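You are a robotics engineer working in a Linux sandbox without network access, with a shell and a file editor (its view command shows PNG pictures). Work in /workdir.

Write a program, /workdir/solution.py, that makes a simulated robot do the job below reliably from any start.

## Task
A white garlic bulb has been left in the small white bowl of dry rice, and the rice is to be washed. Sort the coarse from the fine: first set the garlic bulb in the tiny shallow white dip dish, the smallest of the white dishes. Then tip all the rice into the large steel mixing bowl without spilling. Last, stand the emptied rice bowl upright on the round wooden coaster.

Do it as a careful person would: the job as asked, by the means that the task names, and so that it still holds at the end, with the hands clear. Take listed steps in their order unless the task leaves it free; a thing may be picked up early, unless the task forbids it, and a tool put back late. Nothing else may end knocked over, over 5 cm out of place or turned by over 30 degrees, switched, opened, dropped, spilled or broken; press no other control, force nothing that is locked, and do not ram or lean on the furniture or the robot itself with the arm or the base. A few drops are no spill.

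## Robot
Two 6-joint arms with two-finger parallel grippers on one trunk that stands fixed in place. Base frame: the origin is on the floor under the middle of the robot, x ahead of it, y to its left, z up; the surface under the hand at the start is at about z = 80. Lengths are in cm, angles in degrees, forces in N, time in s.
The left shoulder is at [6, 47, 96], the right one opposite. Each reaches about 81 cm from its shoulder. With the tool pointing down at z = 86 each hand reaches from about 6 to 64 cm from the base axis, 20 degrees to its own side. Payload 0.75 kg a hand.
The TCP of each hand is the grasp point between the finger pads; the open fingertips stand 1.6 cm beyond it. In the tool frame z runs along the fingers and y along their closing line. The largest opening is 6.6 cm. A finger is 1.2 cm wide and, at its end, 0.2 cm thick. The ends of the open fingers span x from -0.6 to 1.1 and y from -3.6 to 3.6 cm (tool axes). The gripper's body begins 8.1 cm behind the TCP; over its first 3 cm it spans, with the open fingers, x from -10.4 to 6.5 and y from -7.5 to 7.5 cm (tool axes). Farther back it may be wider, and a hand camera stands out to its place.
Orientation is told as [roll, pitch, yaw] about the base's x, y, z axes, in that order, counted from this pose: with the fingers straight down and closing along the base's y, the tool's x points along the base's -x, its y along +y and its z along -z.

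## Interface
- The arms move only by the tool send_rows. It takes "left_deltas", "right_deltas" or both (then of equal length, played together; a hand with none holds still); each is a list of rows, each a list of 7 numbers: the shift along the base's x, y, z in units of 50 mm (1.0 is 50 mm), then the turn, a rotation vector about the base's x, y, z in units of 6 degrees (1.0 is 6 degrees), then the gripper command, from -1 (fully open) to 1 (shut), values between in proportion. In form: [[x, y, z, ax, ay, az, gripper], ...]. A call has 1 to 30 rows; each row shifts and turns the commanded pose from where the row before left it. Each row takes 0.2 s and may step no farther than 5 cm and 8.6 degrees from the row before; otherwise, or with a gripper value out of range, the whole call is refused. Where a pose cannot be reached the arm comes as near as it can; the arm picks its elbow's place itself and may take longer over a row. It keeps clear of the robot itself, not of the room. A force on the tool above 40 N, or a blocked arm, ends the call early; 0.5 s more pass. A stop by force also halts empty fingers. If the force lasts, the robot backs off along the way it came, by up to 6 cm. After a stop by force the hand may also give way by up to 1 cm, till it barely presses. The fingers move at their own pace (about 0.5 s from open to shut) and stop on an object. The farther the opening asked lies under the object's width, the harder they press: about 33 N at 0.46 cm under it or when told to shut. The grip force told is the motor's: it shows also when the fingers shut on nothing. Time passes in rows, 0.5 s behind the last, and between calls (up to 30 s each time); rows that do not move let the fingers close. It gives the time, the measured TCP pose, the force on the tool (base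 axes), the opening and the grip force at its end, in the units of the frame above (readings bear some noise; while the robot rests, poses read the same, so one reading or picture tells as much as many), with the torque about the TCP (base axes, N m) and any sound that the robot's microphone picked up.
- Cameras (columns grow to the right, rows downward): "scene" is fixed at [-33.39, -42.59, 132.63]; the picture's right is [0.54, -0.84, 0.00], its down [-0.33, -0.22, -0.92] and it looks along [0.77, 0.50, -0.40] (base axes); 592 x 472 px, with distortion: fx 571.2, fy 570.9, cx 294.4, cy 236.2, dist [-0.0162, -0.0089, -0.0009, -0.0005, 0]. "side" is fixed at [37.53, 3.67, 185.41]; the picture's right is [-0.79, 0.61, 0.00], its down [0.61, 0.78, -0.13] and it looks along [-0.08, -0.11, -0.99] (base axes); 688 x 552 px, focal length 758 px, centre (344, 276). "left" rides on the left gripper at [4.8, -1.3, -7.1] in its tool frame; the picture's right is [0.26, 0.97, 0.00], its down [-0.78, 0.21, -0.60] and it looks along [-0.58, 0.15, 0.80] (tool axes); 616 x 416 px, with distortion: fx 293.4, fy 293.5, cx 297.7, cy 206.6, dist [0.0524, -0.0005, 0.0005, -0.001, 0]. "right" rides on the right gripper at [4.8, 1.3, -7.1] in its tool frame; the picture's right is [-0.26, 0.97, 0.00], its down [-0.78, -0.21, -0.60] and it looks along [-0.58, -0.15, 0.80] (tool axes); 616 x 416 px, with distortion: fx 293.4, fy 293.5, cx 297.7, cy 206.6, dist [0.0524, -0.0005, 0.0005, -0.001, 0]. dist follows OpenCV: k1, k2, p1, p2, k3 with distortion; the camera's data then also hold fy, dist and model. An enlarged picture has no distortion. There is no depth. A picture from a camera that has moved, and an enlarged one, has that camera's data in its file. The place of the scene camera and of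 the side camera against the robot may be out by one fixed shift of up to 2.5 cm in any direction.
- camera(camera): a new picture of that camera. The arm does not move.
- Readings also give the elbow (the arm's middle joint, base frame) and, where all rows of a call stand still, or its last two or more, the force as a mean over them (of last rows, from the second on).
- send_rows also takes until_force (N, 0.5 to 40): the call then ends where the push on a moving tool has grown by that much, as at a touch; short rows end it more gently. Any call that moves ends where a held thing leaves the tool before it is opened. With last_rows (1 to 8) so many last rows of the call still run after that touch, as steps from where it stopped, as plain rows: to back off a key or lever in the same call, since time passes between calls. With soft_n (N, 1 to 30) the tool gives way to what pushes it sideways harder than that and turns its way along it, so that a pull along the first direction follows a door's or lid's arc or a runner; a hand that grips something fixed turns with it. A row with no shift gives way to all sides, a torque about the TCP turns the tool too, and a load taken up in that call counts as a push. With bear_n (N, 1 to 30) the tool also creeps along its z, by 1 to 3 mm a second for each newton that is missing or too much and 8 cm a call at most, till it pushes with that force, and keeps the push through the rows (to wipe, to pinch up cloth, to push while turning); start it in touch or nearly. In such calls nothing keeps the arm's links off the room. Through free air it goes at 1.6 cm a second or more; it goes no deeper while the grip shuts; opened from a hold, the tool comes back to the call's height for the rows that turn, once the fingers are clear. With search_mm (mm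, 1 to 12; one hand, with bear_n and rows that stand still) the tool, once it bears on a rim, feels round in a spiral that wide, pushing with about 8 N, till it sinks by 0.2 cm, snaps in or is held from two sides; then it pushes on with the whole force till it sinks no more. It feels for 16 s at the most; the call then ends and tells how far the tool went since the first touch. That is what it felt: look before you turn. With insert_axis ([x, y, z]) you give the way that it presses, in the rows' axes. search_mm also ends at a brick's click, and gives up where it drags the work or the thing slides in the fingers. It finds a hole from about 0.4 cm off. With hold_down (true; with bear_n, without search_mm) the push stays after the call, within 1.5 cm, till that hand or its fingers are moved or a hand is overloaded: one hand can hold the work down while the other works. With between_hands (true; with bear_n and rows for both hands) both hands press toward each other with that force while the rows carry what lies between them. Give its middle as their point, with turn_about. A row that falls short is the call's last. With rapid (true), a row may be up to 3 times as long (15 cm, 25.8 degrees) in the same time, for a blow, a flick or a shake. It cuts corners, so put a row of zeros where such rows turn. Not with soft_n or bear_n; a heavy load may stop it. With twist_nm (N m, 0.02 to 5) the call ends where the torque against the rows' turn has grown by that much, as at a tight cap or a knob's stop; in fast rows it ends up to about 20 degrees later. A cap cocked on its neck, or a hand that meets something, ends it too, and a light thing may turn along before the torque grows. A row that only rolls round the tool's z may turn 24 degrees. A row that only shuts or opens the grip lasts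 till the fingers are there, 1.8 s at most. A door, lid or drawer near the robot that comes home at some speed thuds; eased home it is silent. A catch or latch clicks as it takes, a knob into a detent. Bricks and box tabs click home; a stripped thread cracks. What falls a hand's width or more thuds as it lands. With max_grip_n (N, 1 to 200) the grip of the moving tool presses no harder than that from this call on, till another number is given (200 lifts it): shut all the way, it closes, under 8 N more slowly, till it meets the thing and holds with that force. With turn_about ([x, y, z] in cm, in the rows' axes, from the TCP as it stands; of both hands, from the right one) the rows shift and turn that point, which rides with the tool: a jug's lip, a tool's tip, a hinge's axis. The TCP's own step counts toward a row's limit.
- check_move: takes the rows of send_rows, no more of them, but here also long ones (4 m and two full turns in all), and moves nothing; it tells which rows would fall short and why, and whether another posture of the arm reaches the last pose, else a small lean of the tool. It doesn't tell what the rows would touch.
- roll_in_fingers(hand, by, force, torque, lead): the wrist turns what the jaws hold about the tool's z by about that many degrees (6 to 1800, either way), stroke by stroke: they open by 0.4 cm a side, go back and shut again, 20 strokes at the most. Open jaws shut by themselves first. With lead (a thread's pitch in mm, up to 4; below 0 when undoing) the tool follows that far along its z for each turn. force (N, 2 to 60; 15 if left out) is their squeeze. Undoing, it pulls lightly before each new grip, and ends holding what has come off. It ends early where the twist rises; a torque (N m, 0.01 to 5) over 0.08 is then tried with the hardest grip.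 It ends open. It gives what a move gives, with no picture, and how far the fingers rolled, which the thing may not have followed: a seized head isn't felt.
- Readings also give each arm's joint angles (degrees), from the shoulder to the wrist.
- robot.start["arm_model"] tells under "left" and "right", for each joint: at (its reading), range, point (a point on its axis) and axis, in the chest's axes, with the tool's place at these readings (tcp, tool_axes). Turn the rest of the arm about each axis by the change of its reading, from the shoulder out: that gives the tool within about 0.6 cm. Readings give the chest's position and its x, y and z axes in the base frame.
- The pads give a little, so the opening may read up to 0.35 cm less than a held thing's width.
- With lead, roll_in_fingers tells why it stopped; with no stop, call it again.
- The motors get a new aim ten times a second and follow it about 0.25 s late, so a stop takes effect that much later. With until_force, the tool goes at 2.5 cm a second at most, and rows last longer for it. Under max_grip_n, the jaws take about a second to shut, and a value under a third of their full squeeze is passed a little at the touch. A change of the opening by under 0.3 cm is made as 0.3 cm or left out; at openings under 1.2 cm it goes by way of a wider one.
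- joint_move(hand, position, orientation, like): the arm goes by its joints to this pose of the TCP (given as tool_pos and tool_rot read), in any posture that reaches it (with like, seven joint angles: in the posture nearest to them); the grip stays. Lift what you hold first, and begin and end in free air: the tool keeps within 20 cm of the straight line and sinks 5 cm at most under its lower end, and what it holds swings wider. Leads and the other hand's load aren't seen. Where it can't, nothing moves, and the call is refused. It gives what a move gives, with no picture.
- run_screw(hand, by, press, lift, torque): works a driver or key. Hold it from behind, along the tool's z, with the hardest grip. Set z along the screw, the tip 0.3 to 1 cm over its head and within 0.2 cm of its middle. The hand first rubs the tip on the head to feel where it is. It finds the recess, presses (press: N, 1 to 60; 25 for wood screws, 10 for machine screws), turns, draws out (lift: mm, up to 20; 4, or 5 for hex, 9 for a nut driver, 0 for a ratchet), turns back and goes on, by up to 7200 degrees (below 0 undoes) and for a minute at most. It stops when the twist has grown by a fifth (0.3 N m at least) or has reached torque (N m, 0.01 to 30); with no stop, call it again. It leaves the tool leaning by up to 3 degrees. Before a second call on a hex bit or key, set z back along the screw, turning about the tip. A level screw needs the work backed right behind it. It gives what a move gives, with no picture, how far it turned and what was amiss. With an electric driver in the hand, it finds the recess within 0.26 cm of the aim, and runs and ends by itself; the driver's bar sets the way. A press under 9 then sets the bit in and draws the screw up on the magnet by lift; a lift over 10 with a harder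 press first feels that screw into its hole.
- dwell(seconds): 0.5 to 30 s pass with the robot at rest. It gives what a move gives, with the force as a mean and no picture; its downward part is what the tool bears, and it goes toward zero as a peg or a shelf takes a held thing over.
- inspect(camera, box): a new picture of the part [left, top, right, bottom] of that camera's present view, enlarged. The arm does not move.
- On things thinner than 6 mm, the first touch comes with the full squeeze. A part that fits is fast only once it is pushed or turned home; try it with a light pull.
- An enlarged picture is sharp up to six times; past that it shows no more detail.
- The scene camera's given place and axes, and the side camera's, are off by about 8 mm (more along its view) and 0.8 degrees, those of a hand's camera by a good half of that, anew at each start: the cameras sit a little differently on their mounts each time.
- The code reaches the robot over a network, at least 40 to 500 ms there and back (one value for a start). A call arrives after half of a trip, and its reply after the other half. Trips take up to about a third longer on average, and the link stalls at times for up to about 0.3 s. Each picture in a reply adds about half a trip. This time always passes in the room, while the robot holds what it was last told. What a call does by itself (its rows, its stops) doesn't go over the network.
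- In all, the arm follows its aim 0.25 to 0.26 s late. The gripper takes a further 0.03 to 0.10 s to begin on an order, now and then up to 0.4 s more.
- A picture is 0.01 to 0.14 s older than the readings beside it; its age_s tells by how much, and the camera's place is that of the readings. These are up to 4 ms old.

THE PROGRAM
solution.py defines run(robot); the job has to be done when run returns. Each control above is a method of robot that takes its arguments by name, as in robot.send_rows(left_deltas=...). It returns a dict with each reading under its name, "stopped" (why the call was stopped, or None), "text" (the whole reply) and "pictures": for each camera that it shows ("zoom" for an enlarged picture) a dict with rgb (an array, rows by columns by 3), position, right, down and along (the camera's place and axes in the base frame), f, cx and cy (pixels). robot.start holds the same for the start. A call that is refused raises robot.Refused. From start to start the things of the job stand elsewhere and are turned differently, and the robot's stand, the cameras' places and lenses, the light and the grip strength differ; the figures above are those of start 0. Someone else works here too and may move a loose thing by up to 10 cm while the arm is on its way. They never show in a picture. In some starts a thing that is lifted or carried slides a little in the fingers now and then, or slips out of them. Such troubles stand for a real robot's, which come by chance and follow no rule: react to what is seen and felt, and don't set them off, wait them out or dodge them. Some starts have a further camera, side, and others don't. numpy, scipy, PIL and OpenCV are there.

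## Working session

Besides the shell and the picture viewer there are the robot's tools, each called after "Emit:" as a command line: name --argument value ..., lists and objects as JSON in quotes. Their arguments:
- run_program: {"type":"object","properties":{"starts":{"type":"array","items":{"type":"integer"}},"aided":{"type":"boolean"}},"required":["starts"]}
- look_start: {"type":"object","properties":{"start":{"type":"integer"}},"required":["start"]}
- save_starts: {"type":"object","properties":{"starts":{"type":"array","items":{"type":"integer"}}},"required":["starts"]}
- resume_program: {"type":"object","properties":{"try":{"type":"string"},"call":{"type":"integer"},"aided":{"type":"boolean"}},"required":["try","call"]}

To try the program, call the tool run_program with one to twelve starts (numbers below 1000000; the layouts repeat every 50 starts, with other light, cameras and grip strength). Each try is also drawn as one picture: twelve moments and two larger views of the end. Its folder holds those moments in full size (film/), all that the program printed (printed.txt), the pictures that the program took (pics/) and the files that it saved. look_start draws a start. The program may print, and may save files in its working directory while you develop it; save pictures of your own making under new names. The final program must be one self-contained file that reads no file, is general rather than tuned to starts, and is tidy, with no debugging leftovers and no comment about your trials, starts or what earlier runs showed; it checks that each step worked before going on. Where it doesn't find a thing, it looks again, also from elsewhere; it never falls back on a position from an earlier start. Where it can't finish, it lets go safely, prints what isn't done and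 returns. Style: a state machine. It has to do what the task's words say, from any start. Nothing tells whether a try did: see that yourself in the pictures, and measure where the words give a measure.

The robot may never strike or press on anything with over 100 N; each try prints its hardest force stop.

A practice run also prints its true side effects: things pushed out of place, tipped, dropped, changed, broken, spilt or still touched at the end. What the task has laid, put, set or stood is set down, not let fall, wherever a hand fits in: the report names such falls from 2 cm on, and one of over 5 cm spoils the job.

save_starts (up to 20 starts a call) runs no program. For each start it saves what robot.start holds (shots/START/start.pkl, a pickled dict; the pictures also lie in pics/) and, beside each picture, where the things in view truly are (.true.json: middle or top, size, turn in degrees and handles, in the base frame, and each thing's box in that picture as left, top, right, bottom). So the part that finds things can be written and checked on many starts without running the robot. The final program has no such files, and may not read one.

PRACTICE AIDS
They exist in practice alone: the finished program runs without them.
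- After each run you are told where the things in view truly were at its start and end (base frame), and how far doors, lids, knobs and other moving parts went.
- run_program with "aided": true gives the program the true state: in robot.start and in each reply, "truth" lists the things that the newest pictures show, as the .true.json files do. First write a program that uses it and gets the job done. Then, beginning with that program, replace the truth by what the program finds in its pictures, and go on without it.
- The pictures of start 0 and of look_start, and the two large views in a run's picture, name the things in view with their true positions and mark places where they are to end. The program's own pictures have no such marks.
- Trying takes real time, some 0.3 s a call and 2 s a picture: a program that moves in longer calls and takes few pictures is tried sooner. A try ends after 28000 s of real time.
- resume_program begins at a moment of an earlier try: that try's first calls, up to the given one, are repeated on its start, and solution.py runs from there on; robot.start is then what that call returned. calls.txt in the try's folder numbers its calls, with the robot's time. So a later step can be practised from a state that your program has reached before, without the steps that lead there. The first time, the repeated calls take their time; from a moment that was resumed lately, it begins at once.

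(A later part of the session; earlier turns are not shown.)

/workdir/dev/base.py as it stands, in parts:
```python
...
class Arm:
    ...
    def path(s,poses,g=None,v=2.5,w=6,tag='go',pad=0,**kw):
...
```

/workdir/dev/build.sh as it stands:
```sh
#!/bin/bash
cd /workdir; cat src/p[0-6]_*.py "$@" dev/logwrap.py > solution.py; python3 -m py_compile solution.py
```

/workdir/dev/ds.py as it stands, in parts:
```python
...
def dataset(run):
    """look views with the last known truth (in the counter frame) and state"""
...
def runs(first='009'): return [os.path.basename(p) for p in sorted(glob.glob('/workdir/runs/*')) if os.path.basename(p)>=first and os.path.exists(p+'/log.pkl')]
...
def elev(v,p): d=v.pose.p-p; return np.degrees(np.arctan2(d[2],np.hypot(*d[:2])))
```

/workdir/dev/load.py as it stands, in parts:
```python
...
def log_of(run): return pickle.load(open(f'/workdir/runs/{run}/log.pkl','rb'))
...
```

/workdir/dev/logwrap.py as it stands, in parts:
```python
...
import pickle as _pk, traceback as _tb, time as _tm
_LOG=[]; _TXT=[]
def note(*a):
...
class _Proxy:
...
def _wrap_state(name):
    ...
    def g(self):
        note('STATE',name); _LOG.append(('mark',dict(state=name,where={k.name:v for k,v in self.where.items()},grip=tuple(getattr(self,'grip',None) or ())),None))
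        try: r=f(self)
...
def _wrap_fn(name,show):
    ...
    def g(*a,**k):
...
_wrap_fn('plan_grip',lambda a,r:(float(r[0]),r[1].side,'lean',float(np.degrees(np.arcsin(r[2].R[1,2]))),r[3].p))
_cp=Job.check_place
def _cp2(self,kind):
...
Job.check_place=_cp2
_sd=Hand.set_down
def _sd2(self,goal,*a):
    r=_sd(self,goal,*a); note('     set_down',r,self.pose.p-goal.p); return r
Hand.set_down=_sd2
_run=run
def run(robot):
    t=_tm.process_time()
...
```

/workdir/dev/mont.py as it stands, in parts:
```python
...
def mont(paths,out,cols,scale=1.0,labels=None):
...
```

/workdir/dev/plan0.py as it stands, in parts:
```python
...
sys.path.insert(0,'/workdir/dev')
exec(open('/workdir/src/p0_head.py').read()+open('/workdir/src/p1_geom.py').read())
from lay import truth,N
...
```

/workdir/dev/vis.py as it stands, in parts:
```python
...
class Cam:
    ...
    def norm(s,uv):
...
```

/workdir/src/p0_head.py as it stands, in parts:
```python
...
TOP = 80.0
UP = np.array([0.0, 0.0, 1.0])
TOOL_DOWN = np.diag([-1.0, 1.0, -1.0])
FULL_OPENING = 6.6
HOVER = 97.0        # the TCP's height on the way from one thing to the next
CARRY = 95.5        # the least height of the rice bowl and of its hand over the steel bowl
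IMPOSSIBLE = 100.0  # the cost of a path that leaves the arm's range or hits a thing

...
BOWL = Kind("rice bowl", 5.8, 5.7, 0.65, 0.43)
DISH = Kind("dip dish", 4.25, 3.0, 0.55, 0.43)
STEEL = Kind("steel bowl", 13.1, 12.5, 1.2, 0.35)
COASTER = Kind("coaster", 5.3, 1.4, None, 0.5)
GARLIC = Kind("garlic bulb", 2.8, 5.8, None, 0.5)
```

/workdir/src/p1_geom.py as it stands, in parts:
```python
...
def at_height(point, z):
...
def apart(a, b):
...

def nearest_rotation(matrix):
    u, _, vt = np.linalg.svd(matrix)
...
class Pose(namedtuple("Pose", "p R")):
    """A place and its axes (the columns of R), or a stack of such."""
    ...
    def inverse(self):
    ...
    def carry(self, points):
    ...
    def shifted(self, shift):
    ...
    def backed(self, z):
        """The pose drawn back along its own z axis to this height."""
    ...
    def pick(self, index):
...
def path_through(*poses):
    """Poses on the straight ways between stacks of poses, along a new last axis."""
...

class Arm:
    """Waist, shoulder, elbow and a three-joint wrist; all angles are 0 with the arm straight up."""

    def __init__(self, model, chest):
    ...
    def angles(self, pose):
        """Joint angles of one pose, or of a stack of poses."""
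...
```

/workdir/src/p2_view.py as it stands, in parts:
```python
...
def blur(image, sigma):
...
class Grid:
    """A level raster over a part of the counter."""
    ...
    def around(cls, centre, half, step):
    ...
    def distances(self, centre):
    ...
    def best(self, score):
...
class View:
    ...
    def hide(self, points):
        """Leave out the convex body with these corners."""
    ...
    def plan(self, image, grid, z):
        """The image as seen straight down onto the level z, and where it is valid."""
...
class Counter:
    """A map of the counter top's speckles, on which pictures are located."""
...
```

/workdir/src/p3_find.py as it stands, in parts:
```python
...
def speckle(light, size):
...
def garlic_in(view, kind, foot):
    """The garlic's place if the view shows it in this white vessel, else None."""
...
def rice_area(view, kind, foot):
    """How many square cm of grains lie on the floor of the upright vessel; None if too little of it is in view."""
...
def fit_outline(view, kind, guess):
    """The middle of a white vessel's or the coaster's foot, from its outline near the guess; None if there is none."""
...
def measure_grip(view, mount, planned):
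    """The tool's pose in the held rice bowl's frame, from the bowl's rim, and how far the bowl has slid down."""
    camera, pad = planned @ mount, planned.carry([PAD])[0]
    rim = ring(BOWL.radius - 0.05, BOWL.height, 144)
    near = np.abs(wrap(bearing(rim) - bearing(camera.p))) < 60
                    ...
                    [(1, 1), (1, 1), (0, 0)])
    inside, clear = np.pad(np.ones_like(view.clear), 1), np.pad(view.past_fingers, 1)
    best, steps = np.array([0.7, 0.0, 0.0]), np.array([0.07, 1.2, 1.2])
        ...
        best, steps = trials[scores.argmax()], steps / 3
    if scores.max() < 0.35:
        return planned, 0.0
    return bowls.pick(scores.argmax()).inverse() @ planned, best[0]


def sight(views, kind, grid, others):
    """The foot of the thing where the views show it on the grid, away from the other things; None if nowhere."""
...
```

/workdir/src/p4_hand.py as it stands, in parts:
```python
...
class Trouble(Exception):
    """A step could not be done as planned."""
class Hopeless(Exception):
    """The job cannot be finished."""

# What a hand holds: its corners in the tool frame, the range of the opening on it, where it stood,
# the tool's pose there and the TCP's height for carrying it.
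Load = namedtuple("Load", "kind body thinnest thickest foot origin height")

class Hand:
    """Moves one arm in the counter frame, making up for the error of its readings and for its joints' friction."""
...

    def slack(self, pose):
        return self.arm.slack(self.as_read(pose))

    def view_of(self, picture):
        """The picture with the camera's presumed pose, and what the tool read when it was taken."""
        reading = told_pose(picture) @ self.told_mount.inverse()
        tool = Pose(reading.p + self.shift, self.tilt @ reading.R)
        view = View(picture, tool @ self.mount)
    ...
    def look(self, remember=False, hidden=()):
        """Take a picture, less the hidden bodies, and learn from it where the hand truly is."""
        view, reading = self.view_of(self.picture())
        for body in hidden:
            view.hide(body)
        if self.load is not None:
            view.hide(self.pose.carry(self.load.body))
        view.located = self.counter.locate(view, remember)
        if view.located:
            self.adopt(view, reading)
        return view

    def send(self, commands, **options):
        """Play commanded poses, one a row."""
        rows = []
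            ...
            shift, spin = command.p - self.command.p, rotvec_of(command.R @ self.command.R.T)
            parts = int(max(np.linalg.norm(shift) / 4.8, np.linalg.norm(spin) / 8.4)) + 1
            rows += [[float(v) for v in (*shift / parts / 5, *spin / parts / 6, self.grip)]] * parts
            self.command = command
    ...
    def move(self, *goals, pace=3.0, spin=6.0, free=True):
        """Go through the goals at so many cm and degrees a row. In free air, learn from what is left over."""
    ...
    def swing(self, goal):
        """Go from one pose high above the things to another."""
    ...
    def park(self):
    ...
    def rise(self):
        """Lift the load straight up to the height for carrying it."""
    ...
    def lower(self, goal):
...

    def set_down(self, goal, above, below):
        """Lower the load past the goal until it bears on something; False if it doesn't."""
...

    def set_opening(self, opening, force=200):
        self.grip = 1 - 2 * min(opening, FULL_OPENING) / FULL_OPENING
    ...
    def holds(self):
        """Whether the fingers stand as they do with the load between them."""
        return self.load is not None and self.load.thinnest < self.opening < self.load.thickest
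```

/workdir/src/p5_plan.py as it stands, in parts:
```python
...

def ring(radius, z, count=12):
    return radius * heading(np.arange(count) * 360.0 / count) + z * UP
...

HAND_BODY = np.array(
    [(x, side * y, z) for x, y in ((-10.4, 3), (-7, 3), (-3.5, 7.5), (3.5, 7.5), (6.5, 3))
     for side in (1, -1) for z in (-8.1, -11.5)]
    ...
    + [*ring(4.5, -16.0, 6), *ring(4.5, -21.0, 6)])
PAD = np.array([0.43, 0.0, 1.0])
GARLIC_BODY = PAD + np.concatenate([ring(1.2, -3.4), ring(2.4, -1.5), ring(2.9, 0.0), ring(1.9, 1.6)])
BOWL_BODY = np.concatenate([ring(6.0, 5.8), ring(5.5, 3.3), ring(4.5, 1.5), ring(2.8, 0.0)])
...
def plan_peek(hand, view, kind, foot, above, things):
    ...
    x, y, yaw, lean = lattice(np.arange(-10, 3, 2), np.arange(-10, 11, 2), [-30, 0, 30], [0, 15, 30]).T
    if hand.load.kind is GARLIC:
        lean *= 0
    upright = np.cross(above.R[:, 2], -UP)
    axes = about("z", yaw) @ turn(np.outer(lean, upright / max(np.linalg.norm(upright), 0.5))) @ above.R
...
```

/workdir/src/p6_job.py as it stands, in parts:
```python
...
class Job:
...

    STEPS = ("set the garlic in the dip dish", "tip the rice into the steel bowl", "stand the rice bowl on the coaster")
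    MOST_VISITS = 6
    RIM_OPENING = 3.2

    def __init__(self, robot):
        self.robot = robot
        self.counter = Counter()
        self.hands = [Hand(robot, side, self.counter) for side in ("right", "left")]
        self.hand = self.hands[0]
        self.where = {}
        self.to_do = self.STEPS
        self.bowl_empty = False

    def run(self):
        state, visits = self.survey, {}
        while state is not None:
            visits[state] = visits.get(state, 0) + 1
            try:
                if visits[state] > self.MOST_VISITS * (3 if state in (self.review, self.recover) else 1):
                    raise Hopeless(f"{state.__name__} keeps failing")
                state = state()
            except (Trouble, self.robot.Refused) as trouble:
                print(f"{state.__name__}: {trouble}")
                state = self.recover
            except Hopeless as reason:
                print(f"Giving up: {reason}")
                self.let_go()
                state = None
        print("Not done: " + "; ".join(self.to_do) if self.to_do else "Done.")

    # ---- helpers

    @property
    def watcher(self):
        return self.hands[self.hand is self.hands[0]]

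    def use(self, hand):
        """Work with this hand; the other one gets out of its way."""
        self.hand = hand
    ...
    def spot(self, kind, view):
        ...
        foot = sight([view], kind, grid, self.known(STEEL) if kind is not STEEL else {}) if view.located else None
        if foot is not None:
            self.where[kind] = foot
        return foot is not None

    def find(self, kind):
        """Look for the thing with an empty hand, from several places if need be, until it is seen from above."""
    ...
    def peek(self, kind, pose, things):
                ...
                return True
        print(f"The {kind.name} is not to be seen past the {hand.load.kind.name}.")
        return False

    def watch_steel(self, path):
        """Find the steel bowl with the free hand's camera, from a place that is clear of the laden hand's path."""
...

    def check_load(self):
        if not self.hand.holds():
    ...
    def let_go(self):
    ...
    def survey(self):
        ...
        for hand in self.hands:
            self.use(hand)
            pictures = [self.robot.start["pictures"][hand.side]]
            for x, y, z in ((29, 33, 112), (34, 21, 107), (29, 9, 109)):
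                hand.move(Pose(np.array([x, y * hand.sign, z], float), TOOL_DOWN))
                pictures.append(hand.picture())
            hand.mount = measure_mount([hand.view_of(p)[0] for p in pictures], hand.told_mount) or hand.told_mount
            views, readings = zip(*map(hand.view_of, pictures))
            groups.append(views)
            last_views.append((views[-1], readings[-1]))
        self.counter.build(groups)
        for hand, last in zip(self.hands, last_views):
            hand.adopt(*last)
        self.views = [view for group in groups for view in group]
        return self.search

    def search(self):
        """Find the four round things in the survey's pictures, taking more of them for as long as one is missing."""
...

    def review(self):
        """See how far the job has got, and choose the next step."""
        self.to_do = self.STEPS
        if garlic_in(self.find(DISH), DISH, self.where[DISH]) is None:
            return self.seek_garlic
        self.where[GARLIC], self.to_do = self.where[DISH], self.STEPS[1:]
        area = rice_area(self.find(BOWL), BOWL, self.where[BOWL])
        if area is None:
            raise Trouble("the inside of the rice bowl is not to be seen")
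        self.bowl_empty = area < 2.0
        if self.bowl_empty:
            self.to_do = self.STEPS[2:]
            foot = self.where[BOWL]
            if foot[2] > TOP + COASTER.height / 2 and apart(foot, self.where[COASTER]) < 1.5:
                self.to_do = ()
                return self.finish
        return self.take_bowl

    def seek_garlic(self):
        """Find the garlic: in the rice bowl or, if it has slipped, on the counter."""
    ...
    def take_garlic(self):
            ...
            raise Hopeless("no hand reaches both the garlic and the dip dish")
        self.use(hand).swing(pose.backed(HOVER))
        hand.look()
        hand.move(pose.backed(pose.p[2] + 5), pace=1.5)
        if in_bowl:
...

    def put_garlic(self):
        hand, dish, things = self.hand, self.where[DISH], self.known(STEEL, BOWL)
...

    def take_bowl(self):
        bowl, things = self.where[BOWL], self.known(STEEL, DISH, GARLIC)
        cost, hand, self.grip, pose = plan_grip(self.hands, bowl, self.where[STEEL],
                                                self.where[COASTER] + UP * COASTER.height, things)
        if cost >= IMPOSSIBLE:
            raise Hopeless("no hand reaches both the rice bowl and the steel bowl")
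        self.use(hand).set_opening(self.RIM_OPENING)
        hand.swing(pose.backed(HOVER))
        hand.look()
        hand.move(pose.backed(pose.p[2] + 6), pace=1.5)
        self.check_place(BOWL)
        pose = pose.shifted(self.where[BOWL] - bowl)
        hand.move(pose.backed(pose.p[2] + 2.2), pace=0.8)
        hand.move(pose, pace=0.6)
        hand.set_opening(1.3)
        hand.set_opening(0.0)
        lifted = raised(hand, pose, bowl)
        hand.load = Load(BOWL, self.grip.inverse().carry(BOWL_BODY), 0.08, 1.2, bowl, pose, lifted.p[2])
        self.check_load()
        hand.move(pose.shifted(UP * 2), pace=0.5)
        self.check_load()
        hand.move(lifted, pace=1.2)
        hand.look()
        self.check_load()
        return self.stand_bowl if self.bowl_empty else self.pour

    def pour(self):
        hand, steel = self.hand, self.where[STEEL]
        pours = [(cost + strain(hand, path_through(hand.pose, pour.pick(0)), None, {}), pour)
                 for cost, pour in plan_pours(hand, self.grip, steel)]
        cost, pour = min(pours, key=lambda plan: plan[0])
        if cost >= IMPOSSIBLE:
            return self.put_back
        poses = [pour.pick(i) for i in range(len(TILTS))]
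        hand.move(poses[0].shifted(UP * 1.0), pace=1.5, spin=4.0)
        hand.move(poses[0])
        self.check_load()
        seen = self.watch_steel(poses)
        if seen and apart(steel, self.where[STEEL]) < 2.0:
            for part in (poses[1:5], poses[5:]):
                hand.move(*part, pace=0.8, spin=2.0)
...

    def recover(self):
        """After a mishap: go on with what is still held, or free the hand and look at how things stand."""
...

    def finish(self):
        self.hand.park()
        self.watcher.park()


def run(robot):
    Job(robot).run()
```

```bash
cd /workdir && sed -i 's/rim = ring(BOWL.radius - 0.05, BOWL.height, 144)/rim = ring(BOWL.radius - 0.05, BOWL.height - 0.15, 144)/' src/p3_find.py && cd dev && cat > t_slide.py <<'EOF'
from load import *
for run in sys.argv[1:]:
    log=log_of(run); corr={}; ref=None; out=[]; k=0; reads={}
    for n,e,r in log:
        if n not in('view','survey','start','mark'): k+=1
        if n=='view' and e['located'] and e['side'] in reads:
            t=Pose(*e['tool']); rd=reads[e['side']]; corr[e['side']]=(t.p-rd.p,t.R@rd.R.T)
        if n=='send_rows':
            s='left' if 'left_deltas' in e else 'right'
            reads[s]=rd=Pose(np.array(r[s+'_tool_pos']),Rotation.from_euler('xyz',r[s+'_tool_rot'],degrees=True).as_matrix()@TOOL_DOWN)
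            w=r[s+'_width']; name='small rice bowl' if .05<w<1.2 else 'garlic bulb' if 4<w<6.2 and r[s+'_finger_force']>8 else None
            T=[t for t in r.get('truth',[]) if t['name']==name and t['centre'][1]<50]
            if r[s+'_finger_force']<5 and w<6.5: ref=None
            if T and s in corr:
                tool=Pose(rd.p+corr[s][0],corr[s][1]@rd.R); d=tool.inverse().carry([T[0]['centre']])[0]
                if ref is None: ref=d; out.append(f'\n  {name[:6]} F{r[s+"_finger_force"]:.0f}:')
                out.append(f'{k}:{d[2]-ref[2]:.1f}')
    print(run,' '.join(out))
EOF
python3 t_slide.py 016_start16 016_start22 016_start15 016_start18 015_start4 016_start19 016_start12 010_start2
```

```text
016_start16 
  garlic F13: 25:0.0 26:-0.1 27:0.0 28:-0.0 
  garlic F14: 31:0.0 32:0.1 34:0.0 36:0.0 38:-0.0 40:0.1 41:0.1 
  small  F27: 58:0.0 59:1.0 60:1.1 62:0.9 63:0.9 64:0.9 67:0.7 68:0.8 70:1.2 72:1.8 74:1.9 76:1.8 78:1.5 79:1.1 80:0.6 81:-0.2 82:-1.0 83:-1.3 84:-1.8
016_start22 
  garlic F13: 26:0.0 27:0.1 28:0.1 29:0.0 
  garlic F16: 32:0.0 33:-0.0 35:0.2 37:-0.0 39:-0.0 40:0.2 
  small  F33: 57:0.0 58:0.1 59:0.1 61:0.1 62:0.1 63:0.1 66:0.3 67:0.4 69:0.2 71:1.0 73:1.0 75:1.2 77:1.0 78:1.0 79:1.0 80:1.0 81:0.9
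016_start15 
  garlic F13: 25:0.0 26:-0.0 27:-0.1 28:-0.0 
  garlic F13: 31:0.0 32:-0.0 34:0.0 36:-0.0 38:-0.0 39:-0.1 
  small  F28: 56:0.0 57:0.2 58:0.2 60:0.7 61:0.7 62:0.7 65:1.0 66:0.8 68:0.8 70:0.8 72:0.6 74:0.7 76:0.7 77:0.7 78:0.6 79:0.6 80:0.4 81:0.5
016_start18 
  garlic F16: 25:0.0 26:-0.0 27:-0.1 28:-0.0 
  garlic F13: 31:0.0 32:0.1 34:0.1 36:-0.0 38:-0.1 39:-0.1 
  small  F33: 56:0.0 57:0.1 58:0.5 60:1.2 61:1.2 62:1.2 65:1.4 66:1.5 68:1.2 70:0.8 72:0.9 74:0.6 76:0.8 77:0.8 78:0.8 79:0.8 80:0.7 81:0.6 82:0.8
015_start4 
  garlic F12: 26:0.0 27:0.0 28:0.0 29:-0.0 
  garlic F12: 32:0.0 33:-0.0 35:0.0 37:0.0 39:0.0 40:-0.0 
  small  F21: 57:0.0 58:1.1 59:1.2 61:1.2 62:1.2 63:1.2 66:0.7 67:0.6 69:1.0 71:1.1 73:1.0 75:1.2 77:1.1 78:1.2 79:1.2 80:1.1 81:1.0 82:1.0
016_start19 
  garlic F16: 26:0.0 27:0.1 28:0.0 29:-0.0 
  garlic F13: 32:0.0 33:0.1 35:0.1 37:0.1 39:0.1 40:0.0 
  small  F33: 59:0.0 60:0.1 61:0.2 63:-0.1 64:-0.1 67:-0.2 68:-0.2 70:-0.2 72:0.1 74:0.1 76:0.4 78:0.3 79:0.3 80:0.3 81:0.3 82:0.2 83:0.2 84:0.2 85:0.2
016_start12 
  garlic F16: 25:0.0 26:-0.0 27:-0.0 28:0.0 
  garlic F13: 31:0.0 32:-0.1 34:-0.1 36:-0.1 38:0.0 39:-0.0 
  small  F33: 56:0.0 57:0.0 58:-0.1 60:0.4 61:0.4 62:0.4 65:0.9 66:0.8 68:0.3 70:0.3 71:-0.0 73:0.2 75:0.0 77:0.2 79:0.2 80:0.2 81:0.2 82:0.2 83:0.2 84:0.2 85:0.2 86:0.2
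010_start2 
  garlic F13: 25:0.0 26:0.1 27:0.2 29:0.1 30:0.1 31:0.1 32:0.1 
  small  F23: 49:0.0 50:-0.1 
  small  F23: 66:0.0 67:0.0 68:-0.1 70:0.2 71:0.1 75:0.1 76:-0.2 77:-0.3 79:0.1 80:0.1 82:-0.0 87:-0.1 88:-0.0 89:0.0 90:-0.0 91:-0.1 92:-0.1 93:-0.1 94:-0.1 95:-0.1
```

```bash
cd /workdir/dev && cat > t_fill.py <<'EOF'
from ds import *
ims=[];lab=[]
for run in runs('014'):
    for v in dataset(run):
        if v.state=='review' and v.located and apart(v.at[GARLIC],v.at[BOWL])>6 and v.at[BOWL][2]<80.5 and elev(v,v.at[BOWL]+UP*3)>65:
            foot=at_height(v.at[BOWL],TOP); g=Grid.around(foot,6,0.05); l,va=v.plan(v.light,g,82.5)
            rough=speckle(blur(l,1.0),3.0)>.035; d=g.distances(foot)
            rough=cv2.morphologyEx(rough.astype(np.uint8),cv2.MORPH_OPEN,np.ones((13,13)))
            n,L,st,c=cv2.connectedComponentsWithStats(rough*(d<5.2).astype(np.uint8)); i=L[120,120]
            r=np.sqrt(st[i,4]/np.pi)*.05
            ims.append(cv2.resize(v.plan(v.rgb,g,82.5)[0].astype(np.uint8)[...,::-1],(200,200))); lab.append(f'{run[9:]} {r:.1f}'); break
mont(ims[:21],'/tmp/m.png',7,1.0,lab[:21])
EOF
python3 t_fill.py; for r in ../runs/01[56]_*; do echo -n "${r#*start}:$(grep -m1 -o 'w 0\.[2-9][0-9]* [0-9]*' $r/notes.txt | cut -c3-) "; done
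```

```text
10:0.26 33 4:0.57 20 6:0.43 28 9:0.46 32 11:0.42 30 12:0.26 33 13:0.32 27 14:0.36 33 15:0.37 27 16:0.29 26 17:0.34 25 18:0.32 33 19:0.42 33 20:0.40 33 21:0.30 33 22:0.37 33 
```

View /tmp/m.png

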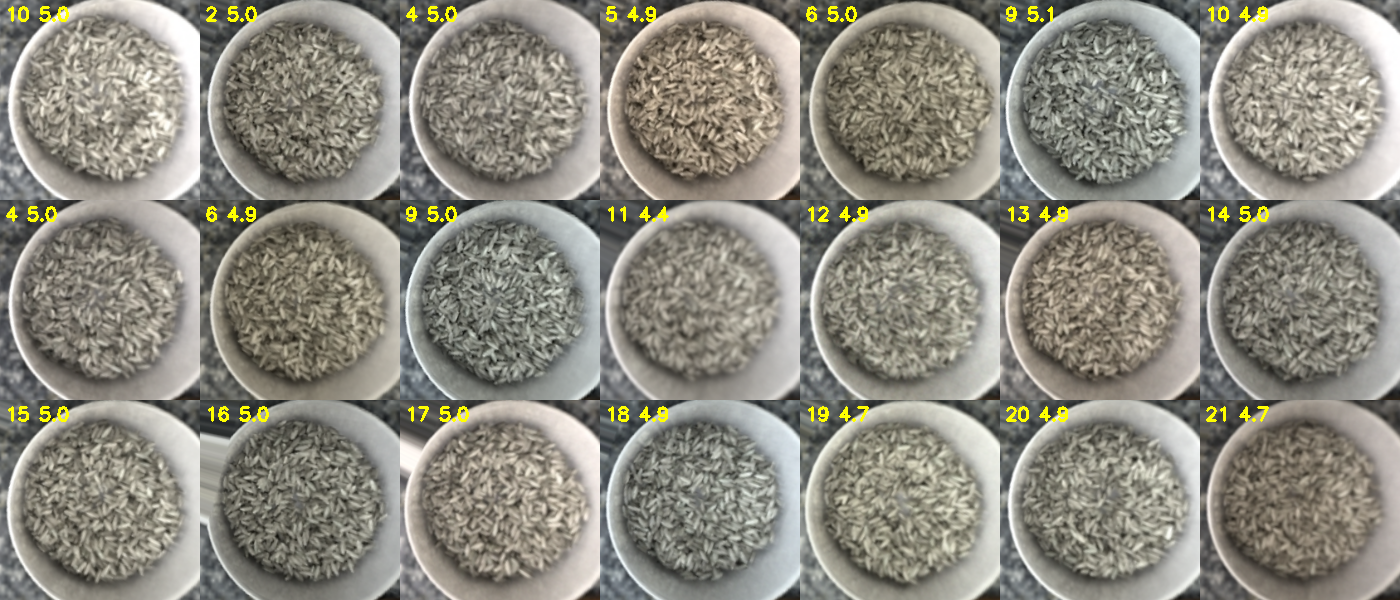

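```bash
cd /workdir && python3 - <<'EOF'
def sub(p,*pairs):
    s=open(p).read()
    for a,b in pairs:
        assert s.count(a)==1,(p,a,s.count(a))
        s=s.replace(a,b)
    open(p,'w').write(s)
def between(p,a,b,new):
    s=open(p).read(); i=s.index(a); j=s.index(b,i) if b else len(s); open(p,'w').write(s[:i]+new+s[j:])

between('src/p1_geom.py','    def slack',None,'''    def slack(self, pose):
        """What is left of the joints' ranges and of the elbow's bend at a pose, roughly in cm."""
        q = self.angles(pose)
        joints = np.minimum(q - self.limits[:, 0], self.limits[:, 1] - q).min(-1) / 5
        return np.minimum(joints, (q[..., 2] - 25) / 12)

''')
# shared shapes move to the geometry part
s=open('src/p5_plan.py').read()
i=s.index('def ring('); j=s.index('YAWS =')
shapes=s[i:j]; open('src/p5_plan.py','w').write(s[:i]+s[j:])
funcs,consts=shapes[:shapes.index('HAND_BODY')],shapes[shapes.index('HAND_BODY'):]
sub('src/p1_geom.py',('def nearest_rotation',funcs+'def nearest_rotation'),
    ('class Arm:','''# Corners of bodies round the hand (tool frame), the garlic (from the pads) and the rice bowl (from its foot).
'''+consts.replace('PAD = np.array([0.43, 0.0, 1.0])\n','').replace('PAD + np.conc','np.conc')+'\n\nclass Arm:'))
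sub('src/p0_head.py',('FULL_OPENING = 6.6\n','PAD = np.array([0.43, 0.0, 1.0])    # the middle of the finger pads in the tool frame\nFULL_OPENING = 6.6\n'))
sub('src/p3_find.py',('np.pad(view.past_fingers, 1)','np.pad(view.clear, 1)'))

between('src/p4_hand.py','# What a hand holds','class Hand:','''class Load:
    """What a hand holds. The grip is the tool's pose in the thing's own frame, the height the TCP's on the way."""

    def __init__(self, kind, grip, taken_at, height):
        self.kind, self.height = kind, height
        self.planned = self.grip = grip
        self.origin = taken_at @ grip.inverse()
        self.slide = 0.0

    @property
    def body(self):
        return self.grip.inverse().carry(BOWL_BODY if self.kind is BOWL else GARLIC_BODY)

    def fits(self, opening):
        return 0.08 < opening < 1.2 if self.kind is BOWL else 4.0 < opening < 6.3

    def follow(self, view, mount):
        if self.kind is BOWL:
            self.grip, self.slide = measure_grip(view, mount, self.planned) or (self.grip, self.slide)


''')
sub('src/p3_find.py',('''    if scores.max() < 0.35:
        return planned, 0.0
    return bowls.pick(scores.argmax()).inverse() @ planned, best[0]
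''','''    return (bowls.pick(scores.argmax()).inverse() @ planned, best[0]) if scores.max() > 0.35 else None
'''),('''    """The tool's pose in the held rice bowl's frame, from the bowl's rim, and how far the bowl has slid down."""''',
'''    """The tool's pose in the held rice bowl's frame and how far the bowl has slid; None if its rim isn't seen."""'''))
sub('src/p4_hand.py',
('''        for body in hidden:
            view.hide(body)
        if self.load is not None:
            view.hide(self.pose.carry(self.load.body))
''','''        if self.load is not None:
            self.load.follow(view, self.mount)
            view.hide(self.pose.carry(self.load.body))
        for body in hidden:
            view.hide(body)
'''),
('''learn from it where the hand truly is."""''','''learn from it where the hand and its load truly are."""'''),
('''        """Play commanded poses, one a row."""''','''        """Play commanded poses, one a row; more slowly where the arm is stretched, as friction then reads high."""'''),
('''            parts = int(max(np.linalg.norm(shift) / 4.8, np.linalg.norm(spin) / 8.4)) + 1
''','''            bends = [self.arm.angles(pose)[2] for pose in (self.command, command)]
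            elbow = abs(bends[1] - bends[0]) / max(min(bends), 25)
            parts = int(max(np.linalg.norm(shift) / 4.8, np.linalg.norm(spin) / 8.4, 14 * elbow)) + 1
'''),
('''self.load is not None and self.load.thinnest < self.opening < self.load.thickest''','''self.load is not None and self.load.fits(self.opening)'''))
between('src/p4_hand.py','    def set_down','    def set_opening','''    def set_down(self, stand):
        """Lower the load onto this pose of its own, and a little past it, until the hand feels it bear."""
        self.move((stand @ self.load.grip).shifted(UP * 3.5), pace=1.0)
        self.look()
        goal = stand @ self.load.grip
        self.move(goal.shifted(UP * 2.0), pace=0.7)
        self.move(goal.shifted(UP * 1.1), pace=0.5)
        for height in (0.7, 0.3, -0.1, -0.5, -0.8):
            aim = goal.shifted(UP * height)
            self.move(aim, pace=0.4, free=False)
            if self.pose.p[2] - aim.p[2] > 0.55:
                break
        self.move(self.pose, free=False)

''')
sub('src/p5_plan.py',('''    if hand.load.kind is GARLIC:
        lean *= 0
''',''))

p='src/p6_job.py'
between(p,'    STEPS = (','    # ---- helpers','''    MOST_VISITS = 6
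    MOST_REGRIPS = 2
    RIM_OPENING = 3.2

    def __init__(self, robot):
        self.robot = robot
        self.counter = Counter()
        self.hands = [Hand(robot, side, self.counter) for side in ("right", "left")]
        self.hand = self.hands[0]
        self.views = []
        self.where = {}
        self.doubted = set()
        self.regrips = 0
        self.garlic_in_dish = self.bowl_empty = self.rice_in_steel = self.bowl_on_coaster = False

    def run(self):
        state, visits = self.survey, {}
        while state is not None:
            visits[state] = visits.get(state, 0) + 1
            try:
                if visits[state] > self.MOST_VISITS * (3 if state in (self.review, self.recover) else 1):
                    raise Hopeless(f"{state.__name__} keeps failing")
                state = state()
            except (Trouble, self.robot.Refused) as trouble:
                print(f"{state.__name__}: {trouble}")
                state = self.recover
            except Hopeless as reason:
                print(f"Giving up: {reason}")
                self.let_go()
                state = None
        steps = {"set the garlic in the dip dish": self.garlic_in_dish,
                 "tip the rice into the steel bowl": self.bowl_empty and self.rice_in_steel,
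                 "stand the rice bowl on the coaster": self.bowl_on_coaster}
        left = [step for step, done in steps.items() if not done]
        print("Not done: " + "; ".join(left) if left else "Done.")

''')
sub(p,('''        if foot is not None:
            self.where[kind] = foot
        return foot is not None
''','''        if foot is not None:
            self.where[kind] = foot
            self.doubted.discard(kind)
        return foot is not None
'''),
('''        print(f"The {kind.name} is not to be seen past the {hand.load.kind.name}.")
        return False
''','''        self.doubted.add(kind)
        return False
'''))
between(p,'    def watch_steel','    def check_load','''    def watch(self):
        """A view of the free hand's camera, less what the laden hand hides."""
        worker = self.hand
        return self.watcher.look(hidden=[worker.pose.carry(body) for body in (HAND_BODY, worker.load.body)])

    def watch_steel(self, path):
        """Find the steel bowl with the free hand's camera, from a place that is clear of the laden hand's path."""
        for pose in views_from_aside(self.watcher, self.where[STEEL], hull_points(self.hand, path)):
            self.watcher.swing(pose)
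            if self.spot(STEEL, self.watch()):
                return True
        self.doubted.add(STEEL)
        return False

    def approach(self, kind, pose, height):
        """Come to just short of a pose for gripping; returns the pose as the thing's place there asks for it."""
        hand, last = self.hand, self.where[kind]
        hand.swing(pose.backed(HOVER))
        hand.look()
        hand.move(pose.backed(pose.p[2] + height), pace=1.5)
        view = hand.look()
        if kind is GARLIC:
            foot = sight([view], kind, Grid.around(last, 5, 0.1), {})
        else:
            foot = fit_outline(view, kind, last)
        if foot is None or apart(foot, last) > 1.2:
            raise Trouble(f"the {kind.name} is not where it was")
        self.where[kind] = foot
        pose = pose.shifted(foot - last)
        hand.move(pose.backed(pose.p[2] + 2), pace=0.7)
        return pose

    def pinch_garlic(self, pose):
        self.hand.move(pose, pace=0.4)
        self.hand.set_opening(0.0, force=15)
        self.hand.load = Load(GARLIC, Pose(-PAD, np.eye(3)), pose, TOP + 11)
        self.check_load()

''')
between(p,'    def review','    def seek_garlic','''    def review(self):
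        """See how far the job has got, and choose the next step."""
        for kind in list(self.doubted):
            self.find(kind)
        self.garlic_in_dish = garlic_in(self.find(DISH), DISH, self.where[DISH]) is not None
        if not self.garlic_in_dish:
            return self.seek_garlic
        self.where[GARLIC] = self.where[DISH]
        area = rice_area(self.find(BOWL), BOWL, self.where[BOWL])
        if area is None:
            raise Trouble("the inside of the rice bowl is not to be seen")
        foot, self.bowl_empty = self.where[BOWL], area < FEW_GRAINS
        self.bowl_on_coaster = self.bowl_empty and foot[2] > TOP and apart(foot, self.where[COASTER]) < 1.5
        return self.finish if self.bowl_on_coaster else self.take_bowl

''')
between(p,'        self.use(hand).swing(pose.backed(HOVER))\n        hand.look()\n        hand.move(pose.backed(pose.p[2] + 5)','    def put_garlic','''        self.use(hand)
        pose = self.approach(BOWL if in_bowl else GARLIC, pose, 5)
        self.pinch_garlic(pose)
        if in_bowl:
            # A first grip also pinches grains. Lift, lay the bulb on top of the rice, and take it clean.
            hand.move(pose.shifted(UP * 3.2), pace=0.7)
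            self.check_load()
            hand.lower(pose.shifted(UP * 1.15))
            hand.load = None
            hand.set_opening(hand.opening + 0.8)
            self.pinch_garlic(pose.shifted(UP * 0.5))
        hand.rise()
        self.check_load()
        return self.put_garlic

''')
between(p,'    def take_bowl','    def recover','''    def take_bowl(self):
        bowl, things = self.where[BOWL], self.known(STEEL, DISH, GARLIC)
        cost, hand, grip, pose = plan_grip(self.hands, bowl, self.where[STEEL],
                                           self.where[COASTER] + UP * COASTER.height, things)
        if cost >= IMPOSSIBLE:
            raise Hopeless("no hand reaches both the rice bowl and the steel bowl")
        self.use(hand).set_opening(self.RIM_OPENING)
        pose = self.approach(BOWL, pose, 6)
        hand.move(pose, pace=0.6)
        hand.set_opening(1.3)
        hand.set_opening(0.0)
        lifted = raised(hand, pose, bowl)
        hand.load = Load(BOWL, grip, pose, lifted.p[2])
        self.check_load()
        for goal, pace in ((pose.shifted(UP * 3), 0.5), (lifted, 1.2)):
            hand.move(goal, pace=pace)
            self.check_load()
            hand.look()
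            if hand.load.slide > 0.6 and not self.bowl_empty and self.regrips < self.MOST_REGRIPS:
                print("The rice bowl has slid in the fingers; taking it anew.")
                self.regrips += 1
                return self.put_back
        return self.stand_bowl if self.bowl_empty else self.pour

    def pour(self):
        hand, steel = self.hand, self.where[STEEL]
        pours = [(cost + strain(hand, path_through(hand.pose, pour.pick(0)), None, {}), pour)
                 for cost, pour in plan_pours(hand, hand.load.grip, steel)]
        cost, pour = min(pours, key=lambda plan: plan[0])
        if cost >= IMPOSSIBLE:
            return self.put_back
        poses = [pour.pick(i) for i in range(len(TILTS))]
        hand.move(poses[0].shifted(UP * 1.0), pace=1.5, spin=4.0)
        hand.move(poses[0])
        self.check_load()
        following = self.put_back
        if self.watch_steel(poses):
            following = self.pour if apart(steel, self.where[STEEL]) > 2.0 else self.tip(poses)
        self.watcher.park()
        return following

    def tip(self, poses):
        """Tip the bowl through the poses and back; returns the next state by what then shows in the steel bowl."""
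        for part in (poses[1:5], poses[5:]):
            self.hand.move(*part, pace=0.8, spin=2.0)
            self.check_load()
        self.robot.dwell(seconds=1.5)
        self.hand.move(*poses[-2::-1], pace=2.0, spin=5.0)
        self.check_load()
        area = rice_area(self.watch(), STEEL, self.where[STEEL])
        self.rice_in_steel = area is not None and area > HEAP
        self.bowl_empty = self.rice_in_steel or area is None
        return self.stand_bowl if self.bowl_empty else self.put_back

    def stand_bowl(self):
        hand, coaster, things = self.hand, self.where[COASTER], self.known(STEEL, DISH, GARLIC)
        foot, grip = coaster + UP * COASTER.height, hand.load.grip
        cost, pose = plan_stand(hand, grip, foot, hand.pose, things)
        if cost >= IMPOSSIBLE:
            return self.put_back
        hand.move(raised(hand, pose, foot), pace=2.0, spin=5.0)
        if not self.peek(COASTER, pose, things):
            return self.put_back
        if apart(coaster, self.where[COASTER]) > 1.5:
            return self.stand_bowl
        stand = (pose @ grip.inverse()).shifted(self.where[COASTER] - coaster)
        hand.set_down(stand)
        self.check_load()
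        self.where[BOWL] = stand.p
        self.release(self.RIM_OPENING)
        return self.review

    def put_back(self):
        """Return the load to where it was taken, so that a free hand can look round and take it anew."""
        hand, load = self.hand, self.hand.load
        if hand.holds():
            pose = load.origin @ load.grip
            if apart(hand.pose.p, pose.p) > 2.5:
                hand.rise()
                hand.move(Pose(at_height(pose.p, load.height), pose.R), pace=1.5, spin=4.0)
            if load.kind is GARLIC:
                hand.lower(pose.shifted(UP * 0.5))
            else:
                hand.set_down(load.origin)
            self.release(hand.opening + 0.8 if load.kind is GARLIC else self.RIM_OPENING)
        return self.review if hand.load is None else self.recover

''')
between(p,'    def finish','def run(robot)','''    def finish(self):
        if not self.rice_in_steel:
            self.rice_in_steel = (rice_area(self.find(STEEL), STEEL, self.where[STEEL]) or 0.0) > HEAP
        self.hand.park()
        self.watcher.park()


''')
sub('src/p0_head.py',('IMPOSSIBLE =','FEW_GRAINS = 2.0    # square cm of rice under which a bowl counts as empty\nHEAP = 22.0         # square cm of rice from which it counts as poured\nIMPOSSIBLE ='))
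sub('dev/logwrap.py',("grip=tuple(getattr(self,'grip',None) or ())","grip=tuple(_GRIP[-1]) if _GRIP else ()"),("_LOG=[];","_GRIP=[]; _LOG=[];"))
between('dev/logwrap.py','_cp=Job.check_place','_run=run','''_sd=Hand.set_down
def _sd2(self,stand):
    _sd(self,stand); note('     set_down',self.pose.p-(stand@self.load.grip).p)
Hand.set_down=_sd2
_wrap_fn('measure_grip',lambda a,r:(_GRIP.append(a[2]),r and float(r[1]))[1:])
''')
EOF
dev/build.sh && cd dev && python3 t_plan.py $(seq 0 49) 2>&1 | cut -c1-150 | awk 'NR<3' ; cat t_plan.py
```

```text
0 r c1.9 lean-25 pour0.6 way-60 lam150 off1.8 z96,102 sl2.5 take0.1 az179 leave0.1 az159 garlic 0.0 l0 0.4 l0 y30 0.6s
1 r c2.5 lean-45 pour0.4 way-40 lam160 off2.2 z96,100 sl2.3 take0.1 az170 leave0.2 az170 garlic 0.0 l0 0.3 l0 y30 0.6s
from load import *
class Rb: pass
def hands_of(s):
    r=Rb(); r.start=pickle.load(open(f'/workdir/shots/{s}/start.pkl','rb')); return [Hand(r,side,None) for side in('right','left')]
def places(s):
    T=truth(s); return {k:at_height(T[n]['centre'],80) for k,n in N.items()}
if __name__=='__main__':
  for s in map(int,sys.argv[1:]):
    H=hands_of(s); P=places(s); t=time.time()
    things={STEEL:P['steel'],DISH:P['dish'],GARLIC:P['dish']}
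    c,h,G,pose=plan_grip(H,P['bowl'],P['steel'],P['coaster']+UP*1.4,things)
    pc,pour=plan_pours(h,G,P['steel'])[0]
    bowls=pour@G.inverse(); up=bowls.R[5][:,2]; lam=bearing(-bowls.R[5].T@UP); lip=bowls.carry([5.8*heading(lam)+5.7*UP])[:,0]
    lean=np.degrees(np.arcsin(G.R[1,2]))
    c1,_=plan_stand(h,G,P['bowl'],pour.pick(0),things); c2,p2=plan_stand(h,G,P['coaster']+UP*1.4,pour.pick(0),things)
    g=[]
    for hh in H[:1]:
        a,pa=plan_pinch(hh,P['bowl']+UP*3.1,{STEEL:P['steel']}); b,pb=plan_pinch(hh,P['dish']+UP*2.65,{STEEL:P['steel'],BOWL:P['bowl']})
        g.append(f"garlic {a:.1f} l{np.degrees(np.arccos(-pa.R[2,2])):.0f} {b:.1f} l{np.degrees(np.arccos(-pb.R[2,2])):.0f} y{bearing(-pb.R[:,0]):.0f}")
    print(s,h.side[0],f"c{c:.1f} lean{lean:.0f} pour{pc:.1f} way{bearing(up):.0f} lam{lam%360:.0f} off{apart(lip[5],P['steel']):.1f} z{lip[-3][2]:.0f},{lip[-1][2]:.0f} sl{h.slack(pour).min():.1f} take{c1:.1f} az{bearing(pose.p-P['bowl']):.0f} leave{c2:.1f} az{bearing(p2.p-P['coaster']):.0f}",*g,f'{time.time()-t:.1f}s')
```

```bash
cd /workdir && ls && ls dev runs 2>/dev/null | head -80 && wc -l src/*.py && cat dev/build.sh
```

```text
__pycache__
dev
pics
runs
shots
solution.py
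src
start0
dev:
an1.py
ba.py
base.py
build.sh
ds.py
f1.py
f2.py
lay.py
load.py
logwrap.py
mont.py
n.sh
plan0.py
prof.py
t_ds.py
t_fill.py
t_find.py
t_fit.py
t_fric.py
t_g.py
t_g2.py
t_grip.py
t_gt.py
t_held.py
t_inhand.py
t_new.py
t_pk.py
t_pl.py
t_plan.py
t_prof.py
t_r.py
t_slide.py
t_v.py
t_w.py
t_x7.py
tab.py
vis.py
x1.py
x2.py
x3.py
x4.py
x5.py
x6.py
x7.py
xs.py

runs:
004_start1
005_start1
005_start3
005_start8
006_start1
006_start45
007_start7
008_start0
008_start1
008_start3
009_start0
009_start1
009_start45
010_start1
010_start2
010_start45
010_start9
011_start1
012_start1
012_start2
012_start9
013_start1
013_start2
013_start9
014_start10
014_start2
014_start4
014_start5
014_start6
014_start9
015_start10
015_start4
   35 src/p0_head.py
  160 src/p1_geom.py
  249 src/p2_view.py
  162 src/p3_find.py
  193 src/p4_hand.py
  135 src/p5_plan.py
  381 src/p6_job.py
 1315 total
#!/bin/bash
cd /workdir; cat src/p[0-6]_*.py "$@" dev/logwrap.py > solution.py; python3 -m py_compile solution.py
```

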